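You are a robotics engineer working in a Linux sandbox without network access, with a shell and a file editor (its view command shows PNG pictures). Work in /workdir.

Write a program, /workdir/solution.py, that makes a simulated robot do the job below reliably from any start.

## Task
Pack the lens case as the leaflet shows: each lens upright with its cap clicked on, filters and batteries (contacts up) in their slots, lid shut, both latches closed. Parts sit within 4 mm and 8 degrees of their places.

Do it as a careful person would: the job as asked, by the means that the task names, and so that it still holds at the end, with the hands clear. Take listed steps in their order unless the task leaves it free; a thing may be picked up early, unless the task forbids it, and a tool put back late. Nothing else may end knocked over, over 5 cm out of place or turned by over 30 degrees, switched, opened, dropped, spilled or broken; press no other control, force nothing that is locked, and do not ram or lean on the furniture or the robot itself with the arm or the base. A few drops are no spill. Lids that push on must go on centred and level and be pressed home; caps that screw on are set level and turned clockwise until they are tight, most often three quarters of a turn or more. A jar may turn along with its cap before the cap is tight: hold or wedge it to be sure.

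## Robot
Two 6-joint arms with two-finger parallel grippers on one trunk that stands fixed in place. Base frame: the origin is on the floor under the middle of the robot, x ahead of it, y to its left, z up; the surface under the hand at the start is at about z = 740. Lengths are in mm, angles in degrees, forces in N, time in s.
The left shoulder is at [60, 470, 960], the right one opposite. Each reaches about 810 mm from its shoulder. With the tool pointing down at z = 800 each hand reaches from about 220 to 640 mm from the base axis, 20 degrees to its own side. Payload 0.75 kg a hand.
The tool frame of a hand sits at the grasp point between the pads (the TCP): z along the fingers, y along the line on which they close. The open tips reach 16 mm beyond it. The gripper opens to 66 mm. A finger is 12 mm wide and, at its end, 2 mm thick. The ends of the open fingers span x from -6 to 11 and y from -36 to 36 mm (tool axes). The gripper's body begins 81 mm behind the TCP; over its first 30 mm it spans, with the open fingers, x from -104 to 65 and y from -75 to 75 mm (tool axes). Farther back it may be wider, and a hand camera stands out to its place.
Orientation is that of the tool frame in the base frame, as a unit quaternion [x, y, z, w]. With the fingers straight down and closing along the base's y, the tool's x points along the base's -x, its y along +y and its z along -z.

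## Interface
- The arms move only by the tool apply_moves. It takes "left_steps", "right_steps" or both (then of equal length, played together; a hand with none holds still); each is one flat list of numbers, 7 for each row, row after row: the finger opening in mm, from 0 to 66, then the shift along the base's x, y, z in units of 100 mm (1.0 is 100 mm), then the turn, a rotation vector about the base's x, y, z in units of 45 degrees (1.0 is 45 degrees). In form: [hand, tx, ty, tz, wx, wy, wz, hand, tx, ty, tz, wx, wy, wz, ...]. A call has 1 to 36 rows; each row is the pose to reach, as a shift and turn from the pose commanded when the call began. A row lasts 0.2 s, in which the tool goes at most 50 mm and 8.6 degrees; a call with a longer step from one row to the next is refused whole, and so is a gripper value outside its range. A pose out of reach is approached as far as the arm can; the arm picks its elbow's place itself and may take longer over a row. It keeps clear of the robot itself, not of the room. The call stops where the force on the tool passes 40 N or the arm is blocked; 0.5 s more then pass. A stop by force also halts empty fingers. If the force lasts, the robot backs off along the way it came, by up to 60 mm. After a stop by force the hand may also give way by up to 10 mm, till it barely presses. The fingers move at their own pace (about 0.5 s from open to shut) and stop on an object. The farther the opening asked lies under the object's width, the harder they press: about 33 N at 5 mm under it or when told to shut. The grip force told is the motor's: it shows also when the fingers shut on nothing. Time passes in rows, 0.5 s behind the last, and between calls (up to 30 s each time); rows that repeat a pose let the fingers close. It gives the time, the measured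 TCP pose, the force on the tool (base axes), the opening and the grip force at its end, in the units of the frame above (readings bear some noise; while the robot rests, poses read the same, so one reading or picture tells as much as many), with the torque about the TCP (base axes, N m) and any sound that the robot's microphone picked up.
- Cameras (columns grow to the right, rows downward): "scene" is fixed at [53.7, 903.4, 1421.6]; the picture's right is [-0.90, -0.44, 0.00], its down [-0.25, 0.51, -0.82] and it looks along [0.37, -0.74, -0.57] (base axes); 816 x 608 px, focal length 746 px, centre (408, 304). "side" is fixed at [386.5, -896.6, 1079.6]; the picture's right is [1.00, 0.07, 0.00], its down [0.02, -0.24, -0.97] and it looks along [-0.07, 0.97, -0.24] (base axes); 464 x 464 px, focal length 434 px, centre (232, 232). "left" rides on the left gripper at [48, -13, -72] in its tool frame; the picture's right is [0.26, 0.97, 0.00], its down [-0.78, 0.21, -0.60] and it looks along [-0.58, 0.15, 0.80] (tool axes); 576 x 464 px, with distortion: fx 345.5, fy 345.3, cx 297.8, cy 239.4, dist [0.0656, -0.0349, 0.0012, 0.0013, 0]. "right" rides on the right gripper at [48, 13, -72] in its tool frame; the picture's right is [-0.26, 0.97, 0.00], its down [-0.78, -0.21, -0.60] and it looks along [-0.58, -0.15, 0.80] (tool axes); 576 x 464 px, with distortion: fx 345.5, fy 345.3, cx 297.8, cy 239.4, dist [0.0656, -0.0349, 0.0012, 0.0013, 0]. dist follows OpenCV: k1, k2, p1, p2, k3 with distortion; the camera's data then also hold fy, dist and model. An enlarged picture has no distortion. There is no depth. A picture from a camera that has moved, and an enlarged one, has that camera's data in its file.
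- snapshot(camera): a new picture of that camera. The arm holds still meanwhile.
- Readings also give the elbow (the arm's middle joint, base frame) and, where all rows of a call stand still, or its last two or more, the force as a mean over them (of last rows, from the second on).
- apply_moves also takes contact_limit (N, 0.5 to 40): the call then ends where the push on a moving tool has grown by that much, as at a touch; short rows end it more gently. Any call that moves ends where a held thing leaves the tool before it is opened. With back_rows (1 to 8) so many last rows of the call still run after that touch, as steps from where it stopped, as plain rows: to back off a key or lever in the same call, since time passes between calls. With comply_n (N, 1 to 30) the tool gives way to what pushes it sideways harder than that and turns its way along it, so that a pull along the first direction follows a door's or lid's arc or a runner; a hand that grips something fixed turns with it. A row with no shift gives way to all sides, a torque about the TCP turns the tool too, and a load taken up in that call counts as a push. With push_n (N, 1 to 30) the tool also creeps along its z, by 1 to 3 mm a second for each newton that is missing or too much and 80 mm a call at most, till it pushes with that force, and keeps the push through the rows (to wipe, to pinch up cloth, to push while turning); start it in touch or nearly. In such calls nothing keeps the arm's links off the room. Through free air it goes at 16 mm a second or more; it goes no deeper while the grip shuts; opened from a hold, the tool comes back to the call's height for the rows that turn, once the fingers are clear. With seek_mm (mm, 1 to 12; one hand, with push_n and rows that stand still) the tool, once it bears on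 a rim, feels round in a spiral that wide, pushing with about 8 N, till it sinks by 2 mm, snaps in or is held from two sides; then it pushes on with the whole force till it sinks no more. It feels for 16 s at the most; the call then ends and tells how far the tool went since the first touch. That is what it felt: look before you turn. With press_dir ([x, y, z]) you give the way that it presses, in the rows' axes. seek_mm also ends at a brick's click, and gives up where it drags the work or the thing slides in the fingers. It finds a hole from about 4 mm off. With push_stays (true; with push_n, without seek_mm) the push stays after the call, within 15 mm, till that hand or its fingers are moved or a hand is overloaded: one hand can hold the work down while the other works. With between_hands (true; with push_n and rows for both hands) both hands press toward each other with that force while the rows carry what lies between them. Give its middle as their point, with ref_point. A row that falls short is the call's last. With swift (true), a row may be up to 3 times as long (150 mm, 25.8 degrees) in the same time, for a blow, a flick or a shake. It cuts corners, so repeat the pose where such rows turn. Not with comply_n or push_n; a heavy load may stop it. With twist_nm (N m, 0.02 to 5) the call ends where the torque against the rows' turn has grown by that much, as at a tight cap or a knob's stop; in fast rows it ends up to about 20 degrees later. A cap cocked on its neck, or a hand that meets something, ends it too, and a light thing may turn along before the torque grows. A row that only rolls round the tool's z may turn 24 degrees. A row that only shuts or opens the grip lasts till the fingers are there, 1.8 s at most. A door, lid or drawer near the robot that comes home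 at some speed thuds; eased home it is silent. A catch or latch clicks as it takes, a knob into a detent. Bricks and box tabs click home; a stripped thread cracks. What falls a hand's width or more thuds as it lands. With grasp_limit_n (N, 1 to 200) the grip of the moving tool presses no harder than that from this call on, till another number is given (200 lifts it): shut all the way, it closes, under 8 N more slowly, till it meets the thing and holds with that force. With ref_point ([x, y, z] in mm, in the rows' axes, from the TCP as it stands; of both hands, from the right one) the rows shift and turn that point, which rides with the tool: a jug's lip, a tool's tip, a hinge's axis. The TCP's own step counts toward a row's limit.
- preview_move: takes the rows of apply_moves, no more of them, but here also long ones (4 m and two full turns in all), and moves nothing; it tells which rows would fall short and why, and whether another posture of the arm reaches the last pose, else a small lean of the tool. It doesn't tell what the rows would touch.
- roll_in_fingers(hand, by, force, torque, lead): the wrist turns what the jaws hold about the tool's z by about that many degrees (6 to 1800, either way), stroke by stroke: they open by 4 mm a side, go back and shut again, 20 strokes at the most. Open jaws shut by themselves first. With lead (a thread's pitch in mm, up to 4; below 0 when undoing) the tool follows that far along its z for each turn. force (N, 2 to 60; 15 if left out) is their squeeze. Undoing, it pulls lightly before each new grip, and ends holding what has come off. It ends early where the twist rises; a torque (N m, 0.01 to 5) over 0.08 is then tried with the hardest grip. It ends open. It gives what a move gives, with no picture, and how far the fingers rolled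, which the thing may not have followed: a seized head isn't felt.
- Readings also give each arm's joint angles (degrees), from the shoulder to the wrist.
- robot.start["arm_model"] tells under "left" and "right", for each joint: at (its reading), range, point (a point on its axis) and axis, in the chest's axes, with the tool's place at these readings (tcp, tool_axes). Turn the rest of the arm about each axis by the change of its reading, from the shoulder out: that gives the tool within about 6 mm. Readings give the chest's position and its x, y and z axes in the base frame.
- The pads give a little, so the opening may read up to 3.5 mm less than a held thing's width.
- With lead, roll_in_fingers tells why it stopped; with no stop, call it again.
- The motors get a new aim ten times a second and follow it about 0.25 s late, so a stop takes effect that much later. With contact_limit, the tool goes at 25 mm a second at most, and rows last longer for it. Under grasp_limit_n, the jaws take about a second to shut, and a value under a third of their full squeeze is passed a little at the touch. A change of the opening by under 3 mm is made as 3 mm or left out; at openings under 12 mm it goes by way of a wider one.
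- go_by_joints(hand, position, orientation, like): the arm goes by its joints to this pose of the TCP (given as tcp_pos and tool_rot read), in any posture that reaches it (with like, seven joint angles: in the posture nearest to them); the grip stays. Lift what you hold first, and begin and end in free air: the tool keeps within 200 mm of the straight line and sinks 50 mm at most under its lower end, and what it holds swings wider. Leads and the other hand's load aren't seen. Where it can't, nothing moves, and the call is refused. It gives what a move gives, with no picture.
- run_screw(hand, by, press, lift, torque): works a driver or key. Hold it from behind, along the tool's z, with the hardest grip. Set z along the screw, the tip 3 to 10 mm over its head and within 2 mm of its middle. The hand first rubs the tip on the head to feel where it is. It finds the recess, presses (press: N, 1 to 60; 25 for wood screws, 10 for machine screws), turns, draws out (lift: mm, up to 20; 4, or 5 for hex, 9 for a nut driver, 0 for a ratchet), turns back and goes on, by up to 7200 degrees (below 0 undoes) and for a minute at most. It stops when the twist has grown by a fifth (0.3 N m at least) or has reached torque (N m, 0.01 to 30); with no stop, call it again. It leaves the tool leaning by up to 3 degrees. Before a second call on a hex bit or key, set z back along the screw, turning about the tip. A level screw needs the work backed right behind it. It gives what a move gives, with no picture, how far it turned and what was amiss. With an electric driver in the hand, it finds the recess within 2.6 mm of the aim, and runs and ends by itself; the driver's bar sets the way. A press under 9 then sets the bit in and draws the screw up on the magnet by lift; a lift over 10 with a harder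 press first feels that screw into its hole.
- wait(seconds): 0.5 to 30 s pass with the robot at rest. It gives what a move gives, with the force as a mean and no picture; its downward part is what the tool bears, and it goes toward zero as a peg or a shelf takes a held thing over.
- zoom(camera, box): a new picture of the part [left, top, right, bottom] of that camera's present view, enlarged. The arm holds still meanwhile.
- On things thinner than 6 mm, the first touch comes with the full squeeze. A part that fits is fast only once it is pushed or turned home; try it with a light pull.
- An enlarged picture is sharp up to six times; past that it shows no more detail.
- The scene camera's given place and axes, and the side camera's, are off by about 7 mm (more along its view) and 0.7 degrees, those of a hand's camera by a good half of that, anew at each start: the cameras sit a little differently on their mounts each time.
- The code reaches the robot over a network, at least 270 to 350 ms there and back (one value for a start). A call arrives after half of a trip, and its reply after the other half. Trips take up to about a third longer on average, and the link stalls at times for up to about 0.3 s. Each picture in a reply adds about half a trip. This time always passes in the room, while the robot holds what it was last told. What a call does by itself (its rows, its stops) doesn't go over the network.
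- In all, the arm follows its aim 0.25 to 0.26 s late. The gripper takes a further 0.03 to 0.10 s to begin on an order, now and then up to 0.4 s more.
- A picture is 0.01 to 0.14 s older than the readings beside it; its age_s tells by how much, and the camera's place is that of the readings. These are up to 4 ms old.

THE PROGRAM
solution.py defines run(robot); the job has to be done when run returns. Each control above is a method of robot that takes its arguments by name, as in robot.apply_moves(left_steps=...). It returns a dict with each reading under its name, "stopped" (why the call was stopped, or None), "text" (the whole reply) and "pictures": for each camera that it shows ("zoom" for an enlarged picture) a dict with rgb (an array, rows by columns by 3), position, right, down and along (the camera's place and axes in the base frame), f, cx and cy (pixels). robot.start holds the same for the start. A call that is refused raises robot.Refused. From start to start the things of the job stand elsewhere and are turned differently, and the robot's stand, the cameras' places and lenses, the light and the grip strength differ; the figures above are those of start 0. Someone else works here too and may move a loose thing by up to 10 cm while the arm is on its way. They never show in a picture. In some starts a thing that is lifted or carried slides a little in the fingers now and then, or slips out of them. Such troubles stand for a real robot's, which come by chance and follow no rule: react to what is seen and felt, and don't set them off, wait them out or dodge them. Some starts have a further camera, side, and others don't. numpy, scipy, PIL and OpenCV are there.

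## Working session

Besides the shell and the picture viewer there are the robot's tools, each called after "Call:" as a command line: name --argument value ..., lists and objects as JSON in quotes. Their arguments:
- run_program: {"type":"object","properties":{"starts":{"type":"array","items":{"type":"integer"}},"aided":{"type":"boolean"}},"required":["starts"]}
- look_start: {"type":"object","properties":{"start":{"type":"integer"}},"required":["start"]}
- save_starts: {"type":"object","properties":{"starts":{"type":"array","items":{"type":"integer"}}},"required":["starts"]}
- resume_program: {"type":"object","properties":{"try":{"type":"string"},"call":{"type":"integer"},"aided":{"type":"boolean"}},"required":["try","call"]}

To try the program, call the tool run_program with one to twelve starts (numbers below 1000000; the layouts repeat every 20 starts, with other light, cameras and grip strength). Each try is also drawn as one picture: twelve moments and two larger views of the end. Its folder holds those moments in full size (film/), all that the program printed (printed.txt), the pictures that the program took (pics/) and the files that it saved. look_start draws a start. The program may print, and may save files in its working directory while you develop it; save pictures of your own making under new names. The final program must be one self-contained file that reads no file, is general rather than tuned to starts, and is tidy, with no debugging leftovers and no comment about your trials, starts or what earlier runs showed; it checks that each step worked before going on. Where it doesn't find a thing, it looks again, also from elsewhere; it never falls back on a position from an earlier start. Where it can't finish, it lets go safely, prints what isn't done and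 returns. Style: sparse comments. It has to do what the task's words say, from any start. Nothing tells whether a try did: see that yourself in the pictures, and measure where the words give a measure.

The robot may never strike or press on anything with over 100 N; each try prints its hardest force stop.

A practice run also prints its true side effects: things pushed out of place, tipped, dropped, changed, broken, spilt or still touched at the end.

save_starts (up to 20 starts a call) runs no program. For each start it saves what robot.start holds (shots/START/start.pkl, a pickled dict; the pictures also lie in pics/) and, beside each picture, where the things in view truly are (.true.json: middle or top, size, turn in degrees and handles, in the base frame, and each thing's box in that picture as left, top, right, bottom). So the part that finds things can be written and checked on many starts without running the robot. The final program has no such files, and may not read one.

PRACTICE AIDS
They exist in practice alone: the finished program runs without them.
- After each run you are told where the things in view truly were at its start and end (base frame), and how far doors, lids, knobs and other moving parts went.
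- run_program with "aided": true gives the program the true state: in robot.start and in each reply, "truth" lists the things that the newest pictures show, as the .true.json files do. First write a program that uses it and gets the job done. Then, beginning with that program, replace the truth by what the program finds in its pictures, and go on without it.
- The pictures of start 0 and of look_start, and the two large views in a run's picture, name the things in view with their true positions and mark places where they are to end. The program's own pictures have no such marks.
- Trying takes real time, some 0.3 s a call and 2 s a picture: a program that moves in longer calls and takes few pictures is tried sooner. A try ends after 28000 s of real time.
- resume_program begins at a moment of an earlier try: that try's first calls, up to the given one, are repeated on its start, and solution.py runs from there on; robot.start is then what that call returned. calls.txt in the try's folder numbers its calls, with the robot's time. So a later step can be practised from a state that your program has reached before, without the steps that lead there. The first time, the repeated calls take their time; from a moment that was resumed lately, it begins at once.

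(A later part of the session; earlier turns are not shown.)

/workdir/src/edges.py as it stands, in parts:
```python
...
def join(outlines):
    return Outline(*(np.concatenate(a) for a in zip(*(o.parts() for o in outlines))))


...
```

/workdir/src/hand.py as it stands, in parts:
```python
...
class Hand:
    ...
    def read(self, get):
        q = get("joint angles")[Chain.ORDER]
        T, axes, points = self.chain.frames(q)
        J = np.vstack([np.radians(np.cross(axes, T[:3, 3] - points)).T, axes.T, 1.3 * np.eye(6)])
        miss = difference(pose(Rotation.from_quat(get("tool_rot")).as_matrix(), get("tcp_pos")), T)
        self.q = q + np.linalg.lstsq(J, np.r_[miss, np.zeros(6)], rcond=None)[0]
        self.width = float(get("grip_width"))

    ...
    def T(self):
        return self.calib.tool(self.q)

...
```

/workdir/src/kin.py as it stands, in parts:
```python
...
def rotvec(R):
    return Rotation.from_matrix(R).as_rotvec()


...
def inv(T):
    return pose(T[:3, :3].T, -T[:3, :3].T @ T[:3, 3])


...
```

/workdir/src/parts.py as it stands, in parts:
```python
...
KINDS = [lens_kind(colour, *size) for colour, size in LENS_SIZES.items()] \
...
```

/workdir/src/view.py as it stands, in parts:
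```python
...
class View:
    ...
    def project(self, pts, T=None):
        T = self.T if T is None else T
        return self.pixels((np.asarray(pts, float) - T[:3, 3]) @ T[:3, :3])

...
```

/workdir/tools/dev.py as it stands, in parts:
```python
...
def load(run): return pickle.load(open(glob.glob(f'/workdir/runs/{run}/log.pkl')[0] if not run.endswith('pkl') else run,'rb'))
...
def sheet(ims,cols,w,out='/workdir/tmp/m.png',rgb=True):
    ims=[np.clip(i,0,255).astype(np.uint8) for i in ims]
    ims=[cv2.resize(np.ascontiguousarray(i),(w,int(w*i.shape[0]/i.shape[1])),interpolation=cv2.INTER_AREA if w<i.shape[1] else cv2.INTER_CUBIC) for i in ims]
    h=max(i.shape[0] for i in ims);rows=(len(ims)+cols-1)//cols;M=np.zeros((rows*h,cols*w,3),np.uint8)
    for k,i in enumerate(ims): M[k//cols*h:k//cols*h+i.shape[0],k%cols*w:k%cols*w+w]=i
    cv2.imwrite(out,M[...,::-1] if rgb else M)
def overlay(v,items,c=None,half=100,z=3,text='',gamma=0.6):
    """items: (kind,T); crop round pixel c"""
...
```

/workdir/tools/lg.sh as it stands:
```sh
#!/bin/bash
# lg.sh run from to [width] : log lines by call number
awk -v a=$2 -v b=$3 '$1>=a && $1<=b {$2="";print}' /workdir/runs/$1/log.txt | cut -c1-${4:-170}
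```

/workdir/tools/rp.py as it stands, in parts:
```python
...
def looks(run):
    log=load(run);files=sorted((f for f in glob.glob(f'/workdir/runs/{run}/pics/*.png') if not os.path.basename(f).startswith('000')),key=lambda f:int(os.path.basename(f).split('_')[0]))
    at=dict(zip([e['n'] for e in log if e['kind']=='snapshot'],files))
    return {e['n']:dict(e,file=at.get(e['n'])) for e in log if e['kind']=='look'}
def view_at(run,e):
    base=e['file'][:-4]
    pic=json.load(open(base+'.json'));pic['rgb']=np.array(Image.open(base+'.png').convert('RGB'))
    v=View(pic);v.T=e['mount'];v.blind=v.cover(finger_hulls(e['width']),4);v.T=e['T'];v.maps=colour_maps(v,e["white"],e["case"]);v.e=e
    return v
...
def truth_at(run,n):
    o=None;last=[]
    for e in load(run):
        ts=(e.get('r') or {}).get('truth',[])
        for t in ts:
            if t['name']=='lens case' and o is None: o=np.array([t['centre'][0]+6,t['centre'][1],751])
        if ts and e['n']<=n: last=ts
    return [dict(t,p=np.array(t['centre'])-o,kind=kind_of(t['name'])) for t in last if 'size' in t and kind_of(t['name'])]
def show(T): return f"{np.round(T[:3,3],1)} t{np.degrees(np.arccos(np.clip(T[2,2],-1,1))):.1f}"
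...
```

View /workdir/tmp/m.png

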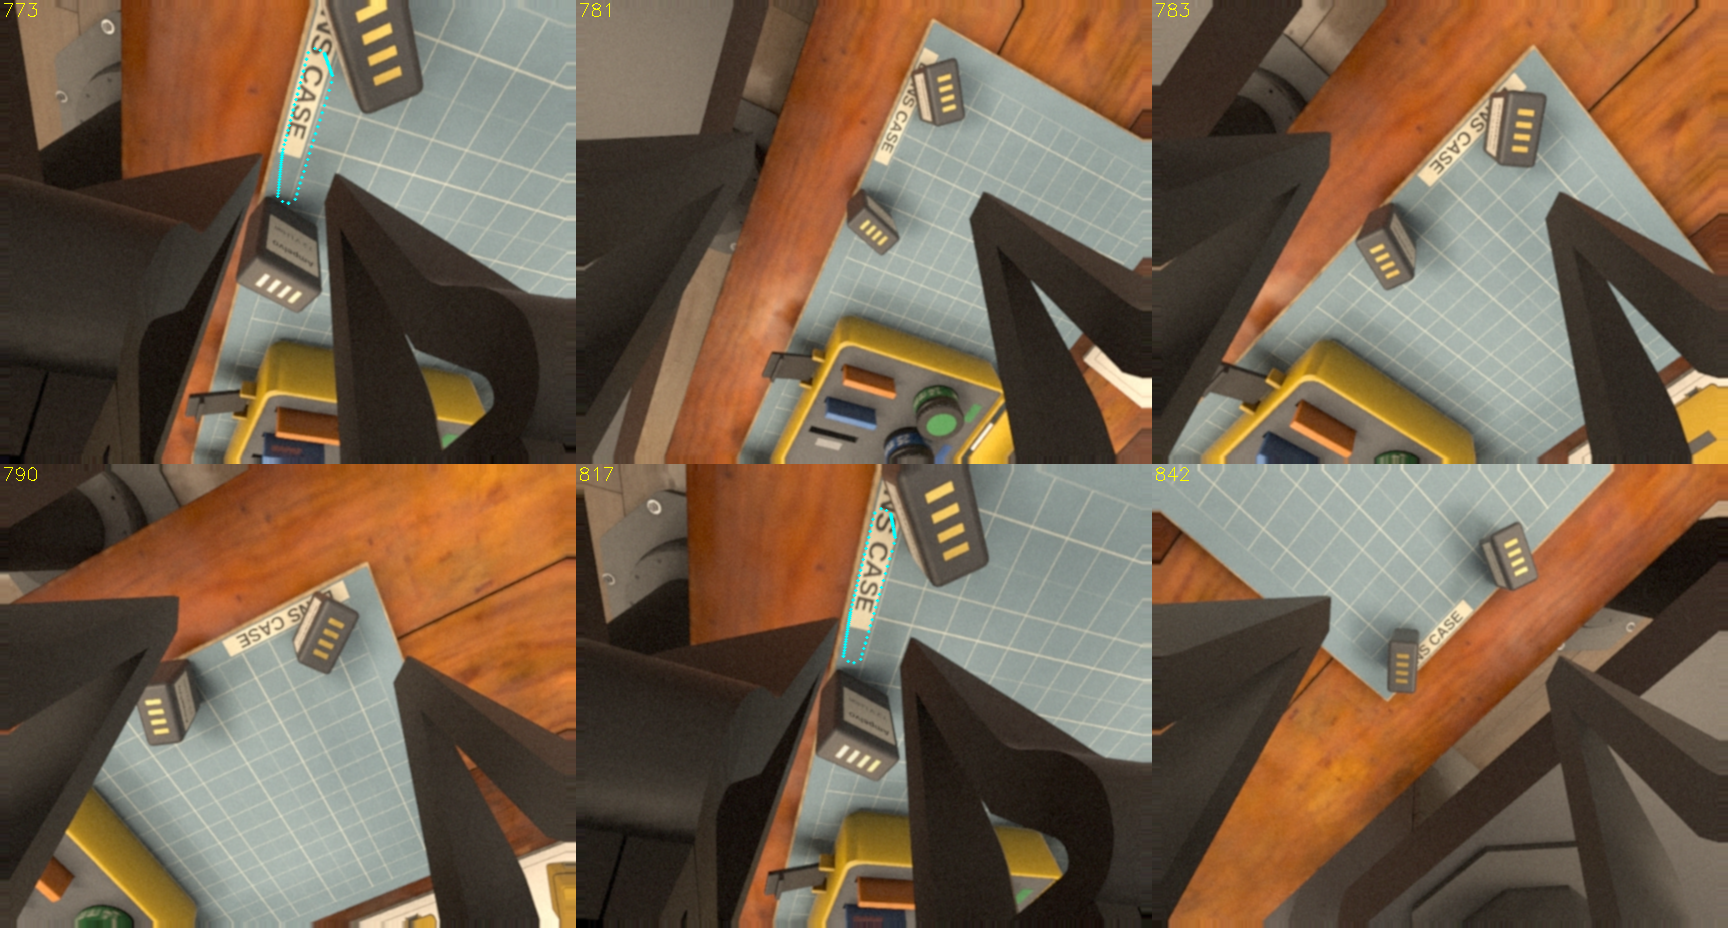

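```bash
cd /workdir && tools/lg.sh 025_start0 451 560 175 | grep -v "hop miss" | head -70; for r in 16 17 8 13; do echo == $r; grep -n "PACK grey\|identify grey" runs/025_start$r/log.txt | cut -c1-130 | head -8; done
```

```text
451  look r 147 d1.5/0.3 case[0.7, -0.2, 0.2] gl0.78/0.0/0.2 gc0.85/0.0/0.6 bc0.87/0.0/0.4 af0.84/0.2/0.5 bf0.87/0.5/0.5
451  confirm e0.89 off [1.0, -0.3, 1.5] blue filter [-48.7, 70.0, 32.8] t0.1 true [-49.0, 70.0, 33.0] t0
451  DONE blue filter [-48.7, 70.0, 32.8] t0.1 true [-49.0, 70.0, 33.0] t0
451  PACK grey filter [-74.6, -215.4, 27.3] t0.2 true [-75.0, -215.0, 27.0] t0
451  pick grey filter [-74.6, -215.4, 27.3] t0.2 true [-75.0, -215.0, 27.0] t0
451  plan 21 options 1 places cpu 0.0
452  fingers 64 -> 64.0 at [-45.0, 72.9, 112.8]
455  travel r [-74.7, -217.0, 99.4] h-89 t10 s180 miss [1.0, 0.5, -0.7] cpu 0.0
456  look r 79 d1.4/0.2 case[0.7, -0.2, 0.2] gf0.85/0.6/0.7
458  look r 67 d1.8/0.1 case[0.7, -0.2, 0.2] gf0.88/0.4/0.7
460  look r 69 d1.9/0.2 case[0.7, -0.2, 0.2] gf0.88/0.4/0.7
462  look r 66 d1.9/0.1 case[0.7, -0.2, 0.2] gf0.88/0.4/0.7
464  look r 68 d1.8/0.1 case[0.7, -0.2, 0.2] gf0.88/0.4/0.7
466  fingers 0 -> 49.1 at [-74.5, -218.3, 52.0]
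468  look r 62 d1.7/0.1 case[0.7, -0.2, 0.2] gf0.87/0.4/0.7 gf0.87/0.4/0.7 gf0.87/0.4/0.7 gf0.66/0.3/0.7 gf0.57/0.2/0.8 gf0.59/0.3/0.8 gf0.87/0.4/0.7 gf0.62/0.4/0.8 w49.1 n21 
468  put at [-49.4, 27.6, 33.0] [-0.0, -0.0, 1.0] depth 32.0
470  travel r [-49.5, 29.0, 105.5] h90 t11 s180 miss [-0.3, 0.6, 1.3] cpu 0.1
471  look r 166 d1.6/0.2 case[0.8, -0.0, 0.2] gf0.69/0.6/0.7 gf0.68/0.6/0.7 gf0.56/0.3/0.8 gf0.68/0.6/0.7 gf0.56/0.3/0.8 gf0.40/0.5/0.7 gf0.55/0.5/0.8 gf0.56/0.4/0.7 w49.1 n28
473  look r 150 d1.5/0.2 case[0.8, -0.1, 0.1] gf0.71/0.5/0.7 gf0.72/0.4/0.7 gf0.44/0.2/0.8 gf0.55/0.4/0.7 gf0.54/0.2/0.8 gf0.42/0.4/0.7 gf0.60/0.4/0.8 gf0.43/0.2/0.8 w49.1 n27
475  look r 153 d1.5/0.2 case[0.7, -0.0, 0.1] gf0.81/0.5/0.7 gf0.81/0.5/0.7 gf0.72/0.3/0.8 gf0.81/0.5/0.7 gf0.72/0.2/0.8 gf0.58/0.5/0.8 gf0.61/0.2/0.8 gf0.72/0.2/0.8 w49.1 n28
477  look r 155 d1.6/0.2 case[0.7, -0.1, 0.1] gf0.80/0.4/0.7 gf0.80/0.4/0.7 gf0.71/0.4/0.8 gf0.80/0.4/0.7 gf0.72/0.2/0.8 gf0.62/0.5/0.7 gf0.60/0.3/0.8 gf0.72/0.2/0.8 w49.1 n28
479  look r 154 d1.6/0.2 case[0.8, -0.0, 0.1] gf0.79/0.4/0.7 gf0.79/0.4/0.7 gf0.67/0.2/0.7 gf0.79/0.4/0.7 gf0.40/0.3/0.8 gf0.55/0.4/0.7 gf0.51/0.4/0.6 gf0.78/0.2/0.8 w49.1 n28
481  look r 154 d1.6/0.2 case[0.8, -0.0, 0.1] gf0.82/0.5/0.7 gf0.82/0.5/0.7 gf0.69/0.2/0.8 gf0.82/0.5/0.7 gf0.70/0.3/0.8 gf0.62/0.4/0.7 gf0.48/0.5/0.8 gf0.70/0.2/0.8 w49.1 n27
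483  look r 148 d1.5/0.2 case[0.8, -0.0, 0.1] gf0.74/0.4/0.7 gf0.75/0.4/0.7 gf0.73/0.4/0.8 gf0.76/0.4/0.7 gf0.66/0.2/0.8 gf0.61/0.5/0.7 gf0.53/0.3/0.8 gf0.73/0.2/0.8 w49.1 n27
484  SEEK [-47.6, 30.8, 89.5]
485  !! the right tool went since the first touch: [0.1, -3.2, -2.1]
486  sought [-52.7, 32.5, 88.8]
486  SETBACK ('it does not go in', ['pack', 'put', 'lower'])
489  look r 170 d1.5/0.2 case[0.8, -0.0, 0.1] gf0.63/0.5/0.7 gf0.63/0.5/0.7 gf0.56/0.6/0.7 gf0.67/0.6/0.7 gf0.45/0.6/0.7 gf0.65/0.5/0.8 gf0.48/0.5/0.7 gf0.54/0.6/0.7 w49.1 n27
489  plan 0 options 11 places cpu 0.9
489  put at [-75.0, -215.0, 27.0] [0.0, 0.0, 1.0] depth 12
492  travel r [-74.7, -217.4, 76.0] h-102 t8 s180 miss [-0.7, -0.3, -1.3] cpu 0.1
493  look r 54 d1.6/0.1 case[0.8, -0.0, 0.1] gf0.62/0.3/0.7 gf0.62/0.3/0.7 gf0.86/0.3/0.7 gf0.62/0.3/0.7 gf0.72/0.2/0.7 gf0.36/0.2/0.7 gf0.65/0.3/0.7 gf0.85/0.3/0.7 w49.1 n21 
495  look r 52 d1.6/0.2 case[0.8, -0.0, 0.1] gf0.84/0.3/0.7 gf0.84/0.3/0.7 gf0.75/0.2/0.7 gf0.66/0.5/0.7 gf0.77/0.3/0.7 gf0.54/0.4/0.7 gf0.73/0.2/0.8 gf0.76/0.2/0.7 w49.1 n21 
497  look r 51 d1.5/0.1 case[0.8, -0.0, 0.1] gf0.82/0.2/0.7 gf0.82/0.2/0.7 gf0.80/0.3/0.7 gf0.66/0.4/0.7 gf0.76/0.3/0.7 gf0.55/0.3/0.7 gf0.74/0.2/0.8 gf0.80/0.3/0.7 w49.1 n21 
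499  look r 51 d1.6/0.1 case[0.8, -0.0, 0.1] gf0.86/0.3/0.7 gf0.86/0.3/0.7 gf0.75/0.2/0.7 gf0.65/0.4/0.7 gf0.76/0.2/0.7 gf0.54/0.3/0.7 gf0.46/0.2/0.8 gf0.76/0.2/0.7 w49.1 n21 
501  look r 50 d1.6/0.1 case[0.8, -0.0, 0.1] gf0.84/0.2/0.7 gf0.85/0.3/0.7 gf0.77/0.2/0.7 gf0.67/0.3/0.7 gf0.79/0.2/0.7 gf0.53/0.3/0.7 gf0.61/0.2/0.8 gf0.79/0.2/0.7 w49.1 n21 
503  look r 52 d1.8/0.1 case[0.8, -0.0, 0.1] gf0.84/0.2/0.7 gf0.84/0.3/0.7 gf0.76/0.2/0.7 gf0.66/0.4/0.7 gf0.77/0.2/0.7 gf0.53/0.3/0.7 gf0.56/0.2/0.8 gf0.77/0.2/0.7 w49.1 n21 
505  look r 51 d1.5/0.1 case[0.8, -0.0, 0.1] gf0.78/0.3/0.7 gf0.77/0.3/0.7 gf0.84/0.2/0.7 gf0.64/0.3/0.7 gf0.49/0.2/0.8 gf0.53/0.3/0.7 gf0.68/0.2/0.8 gf0.85/0.2/0.7 w49.1 n21 
507  look r 51 d1.7/0.1 case[0.8, -0.0, 0.1] gf0.78/0.3/0.7 gf0.79/0.3/0.7 gf0.70/0.2/0.7 gf0.86/0.2/0.7 gf0.73/0.2/0.7 gf0.86/0.4/0.8 gf0.75/0.1/0.8 gf0.71/0.2/0.8 w49.1 n21 
510  press [-0.0, -0.0, -2.5] off [1.0, -0.4, 6.9] force [1.0, -0.2, 18.9]
510  SEEK [-74.3, -212.2, 61.5]
511  !! the right tool went since the first touch: [-0.5, -0.2, 0.0]
512  sought [-75.5, -212.6, 61.6]
513  fingers 64 -> 64.0 at [-75.5, -212.7, 61.6]
515  look r 68 d1.5/0.1 case[0.8, -0.0, 0.1] gf0.78/0.3/0.7
515  confirm e0.79 off [1.3, 1.1, 1.8] grey filter [-75.7, -216.0, 27.1] t0.1 true [-77.0, -209.0, 39.0] t0
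515  pick grey filter [-75.7, -216.0, 27.1] t0.1 true [-77.0, -209.0, 39.0] t0
515  plan 21 options 1 places cpu 0.1
516  fingers 64 -> 64.0 at [-78.3, -213.2, 103.5]
518  travel r [-75.7, -217.7, 99.3] h-91 t10 s180 miss [0.5, 0.2, -0.6] cpu 0.0
519  look r 71 d1.7/0.1 case[0.8, -0.0, 0.1] gf0.76/0.4/0.7
521  look r 62 d1.8/0.1 case[0.8, -0.0, 0.1] gf0.47/0.3/0.7
523  look r 66 d1.8/0.1 case[0.8, -0.0, 0.1] gf0.51/0.2/0.7
525  fingers 0 -> 49.1 at [-75.4, -218.5, 54.5]
527  look r 62 d1.6/0.1 case[0.8, -0.0, 0.1] gf0.72/0.3/0.8 gf0.72/0.3/0.8 gf0.74/0.3/0.8 gf0.63/0.2/0.7 gf0.51/0.1/0.8 gf0.62/0.2/0.7 gf0.74/0.3/0.8 gf0.47/0.3/0.8 w49.1 n21 
527  plan 0 options 20 places cpu 1.0
527  put at [-75.0, -215.0, 27.0] [0.0, 0.0, 1.0] depth 12
528  travel r [-75.1, -221.4, 70.9] h-88 t11 s180 miss [-0.3, -0.6, 0.3] cpu 0.0
529  look r 50 d1.4/0.1 case[0.8, -0.0, 0.1] gf0.87/0.4/0.7 gf0.87/0.4/0.7 gf0.88/0.4/0.7 gf0.68/0.4/0.7 gf0.46/0.1/0.7 gf0.59/0.4/0.7 gf0.57/0.4/0.7 gf0.60/0.2/0.7 w49.1 n21 
531  look r 46 d1.5/0.1 case[0.8, -0.0, 0.1] gf0.83/0.3/0.7 gf0.83/0.3/0.7 gf0.80/0.3/0.7 gf0.66/0.3/0.7 gf0.56/0.2/0.7 gf0.58/0.3/0.7 gf0.63/0.2/0.7 gf0.82/0.3/0.7 w49.1 n21 
533  look r 47 d1.8/0.2 case[0.8, -0.0, 0.1] gf0.75/0.3/0.7 gf0.75/0.3/0.7 gf0.68/0.2/0.7 gf0.82/0.3/0.7 gf0.53/0.0/0.7 gf0.61/0.4/0.7 gf0.67/0.0/0.8 gf0.67/0.2/0.7 w49.1 n21 
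535  look r 53 d1.7/0.1 case[0.8, -0.0, 0.1] gf0.84/0.3/0.7 gf0.85/0.3/0.7 gf0.73/0.4/0.7 gf0.83/0.2/0.7 gf0.73/0.4/0.7 gf0.29/0.1/0.7 gf0.82/0.3/0.7 gf0.73/0.4/0.7 w49.1 n21 
537  look r 50 d1.4/0.1 case[0.8, -0.0, 0.1] gf0.83/0.3/0.7 gf0.83/0.3/0.7 gf0.74/0.3/0.7 gf0.82/0.3/0.7 gf0.75/0.3/0.7 gf0.25/0.2/0.7 gf0.82/0.3/0.7 gf0.75/0.3/0.7 w49.1 n21 
539  look r 51 d1.5/0.1 case[0.8, -0.0, 0.1] gf0.82/0.3/0.7 gf0.82/0.3/0.7 gf0.74/0.4/0.7 gf0.81/0.3/0.7 gf0.73/0.4/0.7 gf0.27/0.2/0.7 gf0.81/0.4/0.7 gf0.74/0.4/0.7 w49.1 n21 
541  look r 51 d1.6/0.1 case[0.8, -0.0, 0.1] gf0.79/0.3/0.7 gf0.79/0.3/0.7 gf0.73/0.3/0.7 gf0.79/0.3/0.7 gf0.71/0.3/0.7 gf0.25/0.2/0.7 gf0.74/0.3/0.7 gf0.66/0.3/0.7 w49.1 n21 
544  press [-0.0, -0.0, -2.5] off [0.6, -0.1, 7.7] force [-0.2, -0.5, 21.8]
544  SEEK [-74.8, -218.8, 54.0]
545  !! the right tool went since the first touch: [0.0, 0.4, 0.2]
546  sought [-75.0, -218.6, 54.1]
== 16
36:  36     75   identify grey filter [-116.7, 324.6, 25.0] t0.3 true [-75.0, -215.0, 27.0] t0
82:  77    181   identify grey filter [-118.9, 314.3, 25.0] t0.3 true [-75.0, -215.0, 27.0] t0
562: 561   1264 PACK grey filter [-117.8, 314.7, 25.0] t0.3 true [-75.0, -215.0, 27.0] t0
579: 575   1294   identify grey filter [-119.1, 332.2, 25.0] t0.4 true [-75.0, -215.0, 27.0] t0
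593: 586   1315   identify grey filter [-114.6, 325.2, 25.0] t0.4 true [-75.0, -215.0, 27.0] t0
607: 597   1333   identify grey filter [-118.8, 335.5, 25.0] t0.1 true [-75.0, -215.0, 27.0] t0
621: 608   1352   identify grey filter [-113.0, 321.9, 25.0] t0.1 true [-75.0, -215.0, 27.0] t0
635: 619   1371   identify grey filter [-117.1, 344.9, 27.3] t6.5 true [-75.0, -215.0, 27.0] t0
== 17
36:  36     80   identify grey filter [-74.7, -215.4, 27.2] t0.1 true [-75.0, -215.0, 27.0] t0
418: 408    945 PACK grey filter [-74.1, -215.1, 27.1] t0.2 true [-75.0, -215.0, 27.0] t0
== 8
36:  36     80   identify grey filter [-74.8, -215.3, 27.2] t0.2 true [-75.0, -215.0, 27.0] t0
452: 454   1052 PACK grey filter [-74.7, -214.5, 27.2] t0.2 true [-75.0, -215.0, 27.0] t0
== 13
36:  36     81   identify grey filter [-74.7, -215.5, 27.0] t0.1 true [-75.0, -215.0, 27.0] t0
852: 829   1765 PACK grey filter [-74.9, -214.2, 26.6] t1.5 true [-75.0, -215.0, 27.0] t0
891: 867   1879   identify grey filter None true [-50.0, 16.0, 43.0] t90
894: 869   1882   identify grey filter None true [-50.0, 16.0, 43.0] t90
897: 871   1886   identify grey filter None true [-50.0, 16.0, 43.0] t90
900: 873   1890   identify grey filter [70.7, -398.2, 25.0] t0.1 true [-50.0, 16.0, 43.0] t90
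905: 877   1902   identify grey filter None true [-50.0, 16.0, 43.0] t90
909: 880   1912   identify grey filter None true [-50.0, 16.0, 43.0] t90
```

```bash
cd /workdir && cat > tmp/b2.py <<'EOF'
exec(open('/workdir/tools/rp.py').read())
run=sys.argv[1];L=looks(run);ims=[]
for n in map(int,sys.argv[3:]):
    e=L[n];v=view_at(run,e);k=int(sys.argv[2]);T=e['parts'][k]
    tr=[t for t in truth_at(run,n) if t['kind'] is KINDS[k]];tr=min(tr,key=lambda t:np.linalg.norm(t['p']-T[:3,3]))
    tool=e['T']@inv(e['mount']);H=inv(tool)@T
    print(n,show(T),'true',tr['p'],tr['tilt'],'held',H[:3,3],np.degrees(rotvec(H[:3,:3])).round(0))
    ims.append(overlay(v,[(KINDS[k],T)],v.project(T[:3,3]),130,2,text=str(n),gamma=0.7))
sheet(ims,3,520)
EOF
python3 tmp/b2.py 025_start0 10 464 468 471 473 483 489
```

```text
464 [ -75.  -215.2   26.5] t0.1 true [ -75. -215.   27.] 0 held [ 8.7  -0.09 45.84] [179.  -0. -16.]
468 [ -75.7 -215.    75.6] t0.5 true [ -75. -214.   77.] 0 held [ 6.15 -0.1  24.79] [179.   0. -17.]
471 [-48.   25.9  84.7] t0.3 true [-48.  29.  82.] 0 held [ 8.81 -0.29 20.88] [179.  -0. -17.]
473 [-48.8  32.7  70.4] t0.9 true [-49.  33.  70.] 1 held [ 6.75  0.09 24.05] [179.  -1. -16.]
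483 [-48.5  27.6  71.1] t0.8 true [-49.  29.  69.] 0 held [ 7.43 -0.12 22.25] [179.  -0. -15.]
489 [-55.8  37.9  96.4] t3.2 true [-55.  37.  96.] 1 held [ 5.39  0.34 21.42] [178.   0. -12.]
```

View /workdir/tmp/m.png

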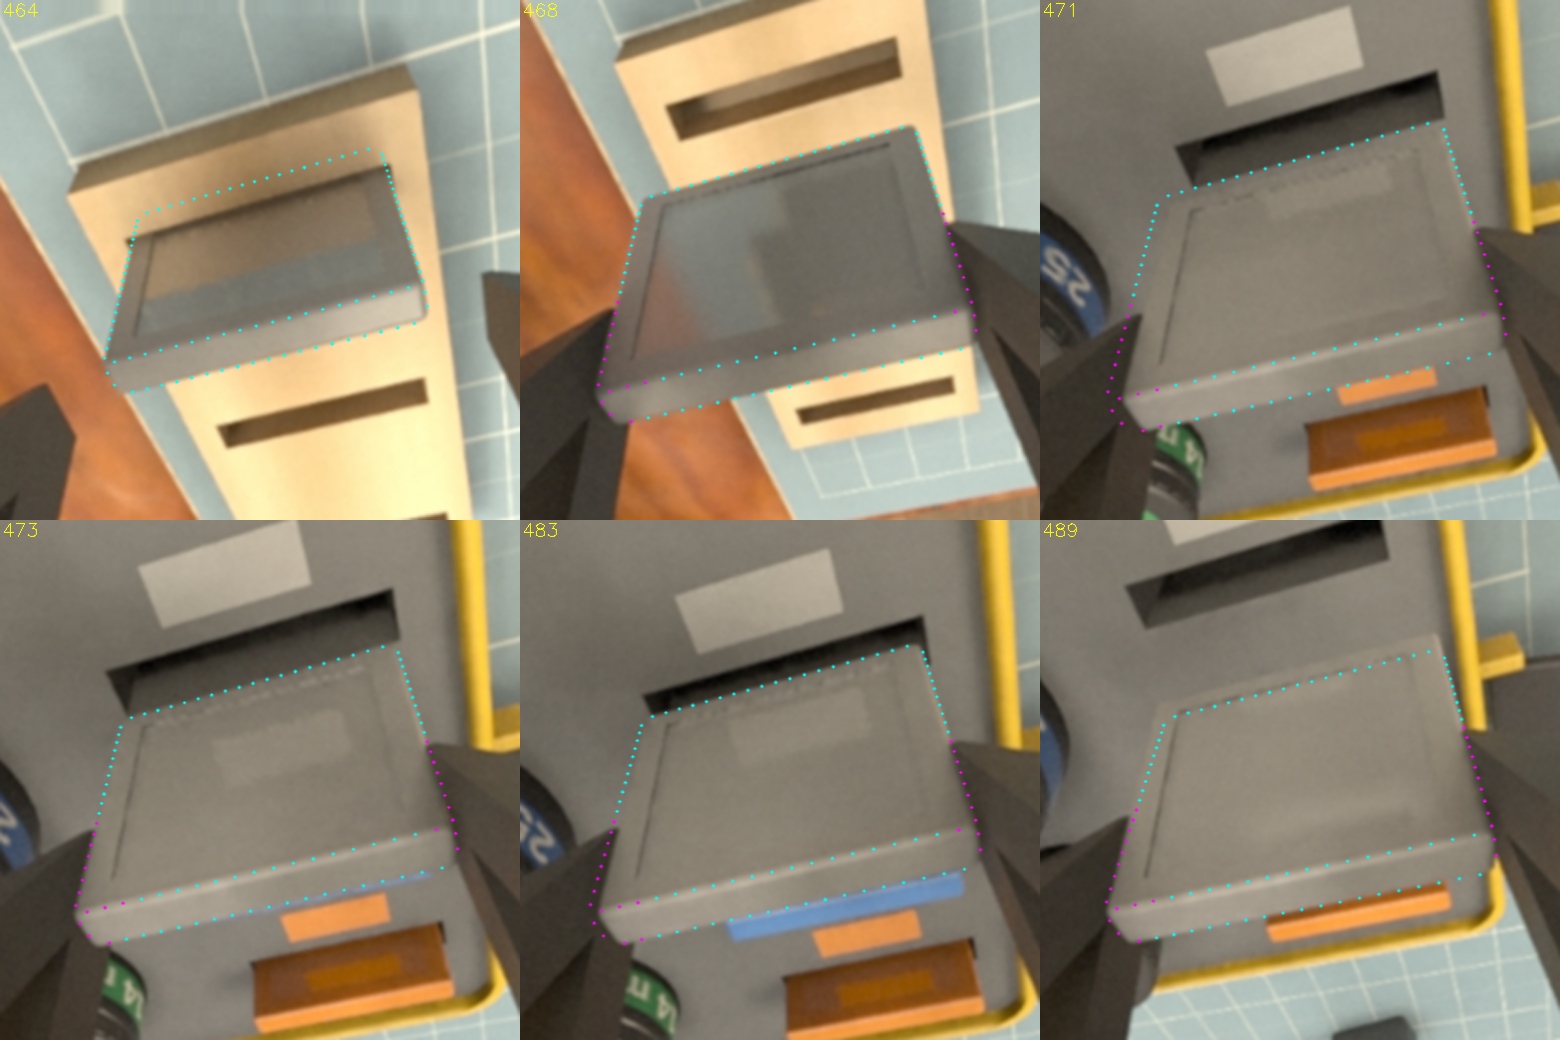

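```bash
cd /workdir && tools/lg.sh 025_start2 36 100 175 | grep -v "hop miss\|identify [byra]\|identify grey\|green cap" | head -50; echo ...; tools/lg.sh 025_start2 845 875 175 | head -30
```

```text
36  look r 241 d1.0/0.1 case[-0.3, -0.0, -0.0]
36  identify green lens [-111.6, 214.3, 25.1] t0.3 true [-112.0, 214.0, 25.0] t0
36  PACK green lens [-111.6, 214.3, 25.1] t0.3 true [-112.0, 214.0, 25.0] t0
36  pick green lens [-111.6, 214.3, 25.1] t0.3 true [-112.0, 214.0, 25.0] t0
36  plan 14 options 1 places cpu 0.2
37  travel r [-80.0, -420.0, 260.0] h0 t10 s180 miss [0.2, 0.7, 1.7] cpu 0.0
38  fingers 58 -> 58.1 at [-79.6, 420.7, 261.3]
39  travel l [-106.8, 210.9, 98.1] h144 t10 s0 miss [0.5, -0.5, -0.0] cpu 0.0
40  look l 145 d1.1/0.1 case[-0.0, -0.0, -0.0] gl0.74/0.4/1.0 yl0.74/0.5/1.0 b0.89/0.6/1.0
42  look l 101 d1.0/0.1 case[0.0, 0.0, -0.0] gl0.76/0.2/1.0 yl0.70/0.5/0.6 b0.87/0.6/0.5
44  fingers 0 -> 42.7 at [-106.5, 210.1, 49.6]
46  look l 101 d0.8/0.2 case[0.2, -0.0, -0.0] gl0.70/-0.0/0.9 gl0.70/0.0/0.9 gl0.71/-0.0/0.9 gl0.63/-0.0/0.9 gl0.58/0.0/0.8 gl0.51/0.1/0.8 gl0.70/-0.0/0.9 gl0.71/-0.0/0.9 w42.
46  put at [27.8, 102.9, 33.0] [-0.0, -0.0, 1.0] depth 32.0
48  travel l [21.1, 104.8, 103.8] h-15 t15 s0 miss [0.2, -1.0, 1.6] cpu 0.1
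49  look l 134 d2.5/0.2 case[0.1, 0.1, 0.0] gl0.70/-0.1/0.9 gl0.69/-0.0/0.9 gl0.70/0.0/0.9 gl0.69/-0.0/0.9 gl0.60/0.0/0.8 gl0.48/-0.1/0.8 gl0.67/-0.0/0.9 gl0.70/0.0/0.9 w42.7 
51  look l 106 d1.9/0.2 case[0.1, 0.2, 0.0] gl0.71/0.0/0.9 gl0.71/0.0/0.9 gl0.71/-0.0/0.8 gl0.74/-0.1/0.9 gl0.69/-0.0/0.8 gl0.59/0.1/0.8 gl0.70/0.0/0.9 gl0.71/-0.0/0.8 w42.7 n
53  look l 106 d2.0/0.2 case[0.1, 0.2, 0.0] gl0.75/-0.0/0.9 gl0.74/-0.0/0.9 gl0.68/-0.1/0.8 gl0.70/-0.0/0.9 gl0.64/-0.0/0.8 gl0.58/0.0/0.8 gl0.75/-0.0/0.9 gl0.67/-0.1/0.8 w42.
55  look l 107 d2.1/0.2 case[0.1, 0.2, 0.0] gl0.75/-0.1/0.9 gl0.72/-0.1/0.9 gl0.69/-0.1/0.8 gl0.69/-0.1/0.9 gl0.75/-0.1/0.8 gl0.59/-0.0/0.8 gl0.74/-0.1/0.9 gl0.73/-0.1/0.8 w42
57  look l 106 d1.9/0.3 case[0.1, 0.2, 0.0] gl0.59/-0.0/0.8 gl0.59/-0.0/0.8 gl0.54/-0.0/0.8 gl0.72/-0.0/0.9 gl0.52/0.1/0.9 gl0.48/-0.1/0.8 gl0.49/0.0/0.9 gl0.49/0.0/0.9 w42.7 
59  look l 106 d1.8/0.2 case[0.1, 0.2, 0.0] gl0.75/-0.1/0.9 gl0.73/-0.1/0.9 gl0.71/-0.0/0.8 gl0.73/-0.1/0.9 gl0.72/-0.0/0.8 gl0.61/-0.0/0.8 gl0.73/-0.1/0.9 gl0.71/-0.0/0.8 w42
61  look l 106 d1.7/0.2 case[0.1, 0.2, 0.0] gl0.75/-0.1/0.9 gl0.71/-0.1/0.9 gl0.73/0.0/0.8 gl0.70/-0.1/0.9 gl0.70/0.0/0.9 gl0.61/-0.1/0.8 gl0.75/-0.1/0.9 gl0.72/0.0/0.8 w42.7 
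63  look l 105 d1.8/0.2 case[0.1, 0.3, 0.0] gl0.75/-0.1/0.9 gl0.75/-0.1/0.9 gl0.63/-0.1/0.8 gl0.71/-0.1/0.9 gl0.51/-0.0/0.8 gl0.62/-0.1/0.8 gl0.74/-0.1/0.9 gl0.41/-0.0/0.9 w42
64  SEEK [24.6, 102.6, 85.8]
65  !! the left tool went since the first touch: [4.3, -1.5, -10.3] | stopped in row 3 (left hand): it sank and bears again, or is held from two sides; the commanded pose is n
66  sought [29.3, 100.8, 76.4]
68  press [-0.0, -0.0, -2.5] off [1.4, -0.1, 17.5] force [-8.9, 9.1, 17.0]
68  SEEK [30.7, 100.7, 74.4]
69  !! the left tool went since the first touch: [0.1, -0.1, -1.2]
70  sought [31.0, 100.5, 73.4]
71  fingers 58 -> 57.7 at [32.3, 99.1, 73.7]
73  look l 205 d2.0/0.2 case[0.4, -0.1, -0.0] gl0.27/0.1/0.8
73  confirm e0.30 off [0.4, -2.6, 1.6] green lens None true [32.0, 101.0, 52.0] t13
73  search green lens None true [32.0, 101.0, 52.0] t13 [ 28.03011869 103.27006311 33.00250767]
75  travel l [42.5, 108.0, 203.9] h-20 t15 s0 miss [1.2, 0.4, -2.4] cpu 0.0
76  look l 314 d2.1/0.2 case[0.4, -0.2, -0.0]
76  identify green lens None true [32.0, 101.0, 52.0] t13
77  travel l [-15.4, 100.4, 203.9] h-20 t15 s0 miss [1.9, 1.9, -0.9] cpu 0.0
78  look l 232 d1.7/0.2 case[0.5, -0.1, -0.0]
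78  identify green lens None true [32.0, 101.0, 52.0] t13
79  travel l [19.7, 94.1, 203.9] h-20 t15 s0 miss [1.2, 0.4, -0.4] cpu 0.0
80  look l 343 d1.8/0.3 case[0.5, -0.1, -0.0]
80  identify green lens None true [32.0, 101.0, 52.0] t13
81  travel l [0.8, 271.4, 200.1] h0 t5 s0 miss [0.9, -1.6, -1.2] cpu 0.0
82  look l 176 d1.8/0.2 case[0.4, -0.1, -0.0] yl0.78/0.5/1.0 rl0.89/0.4/0.6
82  identify green lens None true [32.0, 101.0, 52.0] t13
83  travel l [-29.5, -28.9, 202.1] h-40 t25 s0 miss [2.8, 0.2, 0.3] cpu 0.0
84  look l 305 d1.8/0.2 case[0.6, -0.0, -0.1]
84  identify green lens None true [32.0, 101.0, 52.0] t13
85  travel l [-126.8, 162.5, 203.9] h-40 t15 s0 miss [0.1, 0.4, -0.8] cpu 0.0
86  look l 93 d1.6/0.2 case[0.5, -0.1, -0.1]
...
845  press [-0.0, -0.0, -24.0] off [0.1, -1.7, -1.3] force [7.2, 8.6, 23.7]
846  !! heard: snap
846  press [-0.0, -0.0, -29.0] off [-0.3, -2.1, -2.1] force [9.5, 12.8, 25.8]
847  click True blue cap [27.7, 40.7, 68.3] t0.1 true [27.0, 40.0, 67.0] t0
847  DONE blue cap [27.7, 40.7, 68.3] t0.1 true [27.0, 40.0, 67.0] t0
847  PACK yellow cap [167.8, -209.8, 5.1] t29.9 true [169.0, -210.0, 4.0] t29
847  pick yellow cap [167.8, -209.8, 5.1] t29.9 true [169.0, -210.0, 4.0] t29
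847  plan 0 options 10 places cpu 2.0
847  SETBACK ('no hand can bring it to its seat', ['pack', 'pick'])
850  fingers 66 -> 66.1 at [27.0, 40.4, 159.3]
851  look r 293 d2.3/0.3 case[0.3, -0.2, -0.0] yl0.78/0.1/0.4 bc0.77/0.2/1.0
851  search yellow cap None true [169.0, -210.0, 4.0] t29 [ 167.75938306 -209.75896919 5.05330407]
852  travel r [153.4, -227.8, 204.1] h0 t15 s0 miss [1.2, -1.5, -9.2] cpu 0.1
853  look r 270 d2.8/0.2 case[0.3, -0.3, -0.1]
853  identify green lens None true [28.0, 101.0, 33.0] t0
853  identify yellow cap [169.1, -209.9, 6.9] t29.7 true [169.0, -210.0, 4.0] t29
854  travel r [146.6, -230.9, 133.6] h20 t25 s0 miss [0.0, 1.4, -0.6] cpu 0.0
855  look r 221 d2.5/0.1 case[0.3, -0.3, -0.1]
855  pick yellow cap [168.8, -210.0, 6.7] t29.8 true [169.0, -210.0, 4.0] t29
855  plan 0 options 10 places cpu 2.0
855  SETBACK ('no hand can bring it to its seat', ['pack', 'pick'])
857  fingers 66 -> 66.1 at [146.2, -229.9, 132.0]
858  look r 220 d2.4/0.2 case[0.3, -0.3, -0.1] rc0.93/0.8/0.9
858  search yellow cap None true [169.0, -210.0, 4.0] t29 [ 168.79389985 -210.02995659 6.67743199]
859  travel r [135.5, -223.2, 201.3] h20 t25 s0 miss [1.2, -0.1, -2.0] cpu 0.0
860  look r 248 d2.4/0.2 case[0.2, -0.4, -0.1]
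860  identify green lens None true [28.0, 101.0, 33.0] t0
860  identify yellow cap None true [169.0, -210.0, 4.0] t29
861  travel r [116.9, -223.5, 201.3] h20 t25 s0 miss [1.2, -2.0, -1.5] cpu 0.0
862  look r 282 d2.6/0.2 case[0.1, -0.4, -0.1]
```

```bash
cd /workdir && python3 tmp/b2.py 025_start2 0 42 46 49 57 63 && python3 - <<'EOF'
exec(open('/workdir/tools/rp.py').read())
m=cv2.imread('tmp/m.png')[...,::-1]
L=looks('025_start2');v=view_at('025_start2',L[73]);im=overlay(v,[],v.project(np.array([32,101,52.])),130,2,text='73',gamma=0.7)
m=m.copy();m[520:,1040:]=im[:520,:520];cv2.imwrite('tmp/m.png',m[...,::-1])
EOF
```

```text
42 [-112.1  214.2   25.3] t0.3 true [-112.  214.   25.] 0 held [-2.36  0.83 45.32] [ 42. 165.   4.]
46 [-110.8  212.5   76. ] t4.6 true [-112.  213.   76.] 0 held [ 0.76  0.07 24.78] [ 44. 160.   5.]
49 [ 28.  103.8  81.9] t5.0 true [ 28. 104.  81.] 5 held [ 2.32  0.06 24.33] [ 45. 165.   4.]
57 [ 26.  104.4  70.3] t3.2 true [ 26. 104.  70.] 3 held [ 2.2  -0.06 24.41] [ 44. 165.   4.]
63 [ 25.2 105.9  70. ] t3.0 true [ 25. 106.  70.] 3 held [ 1.9   0.12 24.65] [ 43. 165.   4.]
```

View /workdir/tmp/m.png

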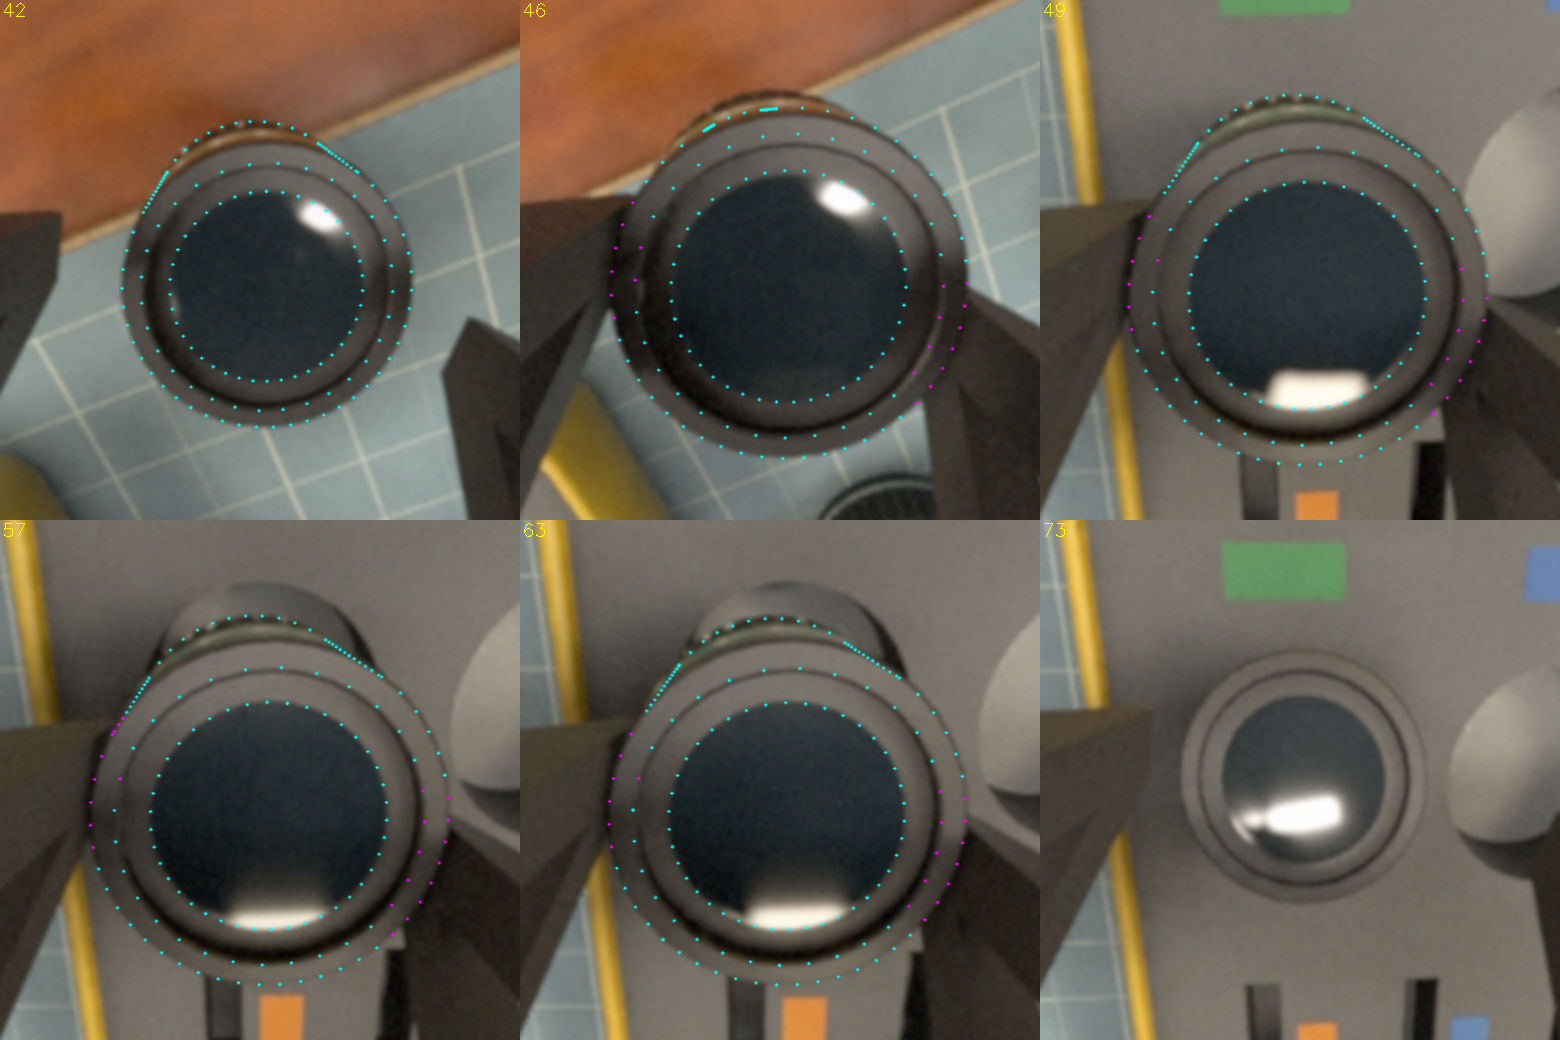

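```bash
cd /workdir && tools/lg.sh 025_start2 47 66 100 | grep  "hop miss"; python3 - <<'EOF'
exec(open('/workdir/tools/rp.py').read())
log=load('025_start2')
for e in log:
    if 46<=e['n']<=64 and e['kind'] in('hop','follow'): print(e['n'],e['kind'],'goal',e['goal'].round(1),'miss',(e['q']-e['goal']).round(2),'bias',e['bias'].round(2))
import collections
# stats: number of hops per put, and last miss
for run in sorted(os.listdir('/workdir/runs')):
    if not run.startswith('025'): continue
    out=[];cur=None
    for l in open(f'/workdir/runs/{run}/log.txt'):
        if ' put at' in l: cur=[] ; name='?'
        elif cur is not None and 'hop miss' in l: cur.append(l)
        elif cur is not None and ('press' in l or 'SEEK' in l): out.append(f"{len(cur)}{'S' if 'SEEK' in l else ''}");cur=None
    print(run,' '.join(out))
EOF
```

```text
50  hop miss [-0.1, -1.0, 1.2] bias [-0.1, 0.0, 0.1, 0.2, -0.0, -0.1]
52  hop miss [-0.7, 0.1, 1.2] bias [-0.2, 0.1, 0.0, 0.2, 0.0, -0.0]
54  hop miss [0.2, -0.4, 0.5] bias [-0.1, 0.1, 0.0, 0.1, -0.0, 0.1]
56  hop miss [0.3, -1.2, 1.4] bias [-0.2, 0.1, 0.1, 0.1, -0.0, 0.0]
58  hop miss [0.2, 0.1, 0.4] bias [-0.1, 0.1, 0.1, -0.0, -0.1, 0.1]
60  hop miss [0.2, -0.1, -0.2] bias [-0.2, 0.1, 0.1, 0.1, -0.1, -0.1]
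62  hop miss [-0.6, 0.5, 1.0] bias [-0.2, 0.1, 0.1, 0.2, -0.0, -0.3]
48 follow goal [  47.3   28.5   90.9  -11.9   47.6 -140.8] miss [ 0.17 -0.08 -0.17 -0.32  0.13  0.2 ] bias [-0.04 -0.04  0.02  0.03  0.01 -0.03]
50 hop goal [  46.1   31.6   86.7   -7.6   52.4 -144.6] miss [ 0.06 -0.09 -0.1   0.08  0.03 -0.13] bias [-0.14  0.    0.07  0.15 -0.02 -0.06]
52 hop goal [  46.1   31.9   86.2   -7.6   53.1 -144.5] miss [ 0.05 -0.32  0.34 -0.03 -0.23 -0.08] bias [-0.16  0.09  0.    0.17  0.03 -0.03]
54 hop goal [  46.2   31.4   87.1   -7.9   51.8 -143.8] miss [-0.05  0.03 -0.17  0.21  0.13 -0.3 ] bias [-0.14  0.08  0.04  0.06 -0.    0.07]
56 hop goal [  45.6   33.2   83.8   -5.8   56.4 -145.7] miss [ 0.09 -0.06 -0.19 -0.07  0.05  0.2 ] bias [-0.18  0.09  0.07  0.1  -0.01  0.  ]
58 hop goal [  46.1   31.6   86.8   -7.6   52.1 -143.8] miss [-0.1   0.04 -0.18  0.24  0.24 -0.19] bias [-0.14  0.08  0.11 -0.02 -0.06  0.07]
60 hop goal [  46.2   31.3   87.3   -8.    51.5 -143.2] miss [ 0.09  0.08 -0.09 -0.32  0.08  0.47] bias [-0.17  0.06  0.13  0.14 -0.07 -0.1 ]
62 hop goal [  45.9   33.1   83.8   -6.8   56.3 -144.4] miss [ 0.07 -0.3   0.34 -0.18 -0.17  0.46] bias [-0.2   0.14  0.06  0.23 -0.04 -0.26]
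64 follow goal [  46.3   32.7   87.5   -8.5   50.4 -142.7] miss [ 0.01 -0.12 -0.54 -0.11  0.04 -0.15] bias [-0.2   0.14  0.06  0.23 -0.04 -0.26]
025_start0 7 1 6 7S 3 7 6 7 7 1S 7S 6S 7 6 6 1 2 1 7 3
025_start1 7 1 4 4S 2S 4 3 7 7 7 7 1S 5 1 6 3S 4S 1S 2S
025_start11 7 1 3 3S 4 1 7 7 3 5 5S 5 1 1 1 2
025_start13 2 3S 7S 4S 4 1 6S 5S 1
025_start16 1 1 1 7 1 2 4 7 7 7 7 7 7 3S 7 7S 3S 5
025_start17 6S 2 7 5S 1 7 7 7 7 2 1 7S 7 6S 5
025_start2 7S 4 3 7 7 7 7S 1S 7 7 7S 2 1S 1 6
025_start4 
025_start5 7 5 2 6 7 7 7 7 7 7 7 7 7 7 7 7 7 7S 4S 3S 5
025_start6 6 3 5 2S 1 7 4 7 7 6 7 2 7 1 3S 1 2S
025_start7 4 2S 6S 4 1 5 7 7 7 7 7S 6 6S 7 6 1S 1S
025_start8 5 3 4 7 7 2 7 7 7 5 7 2 4S 7S 6 2 5S
```

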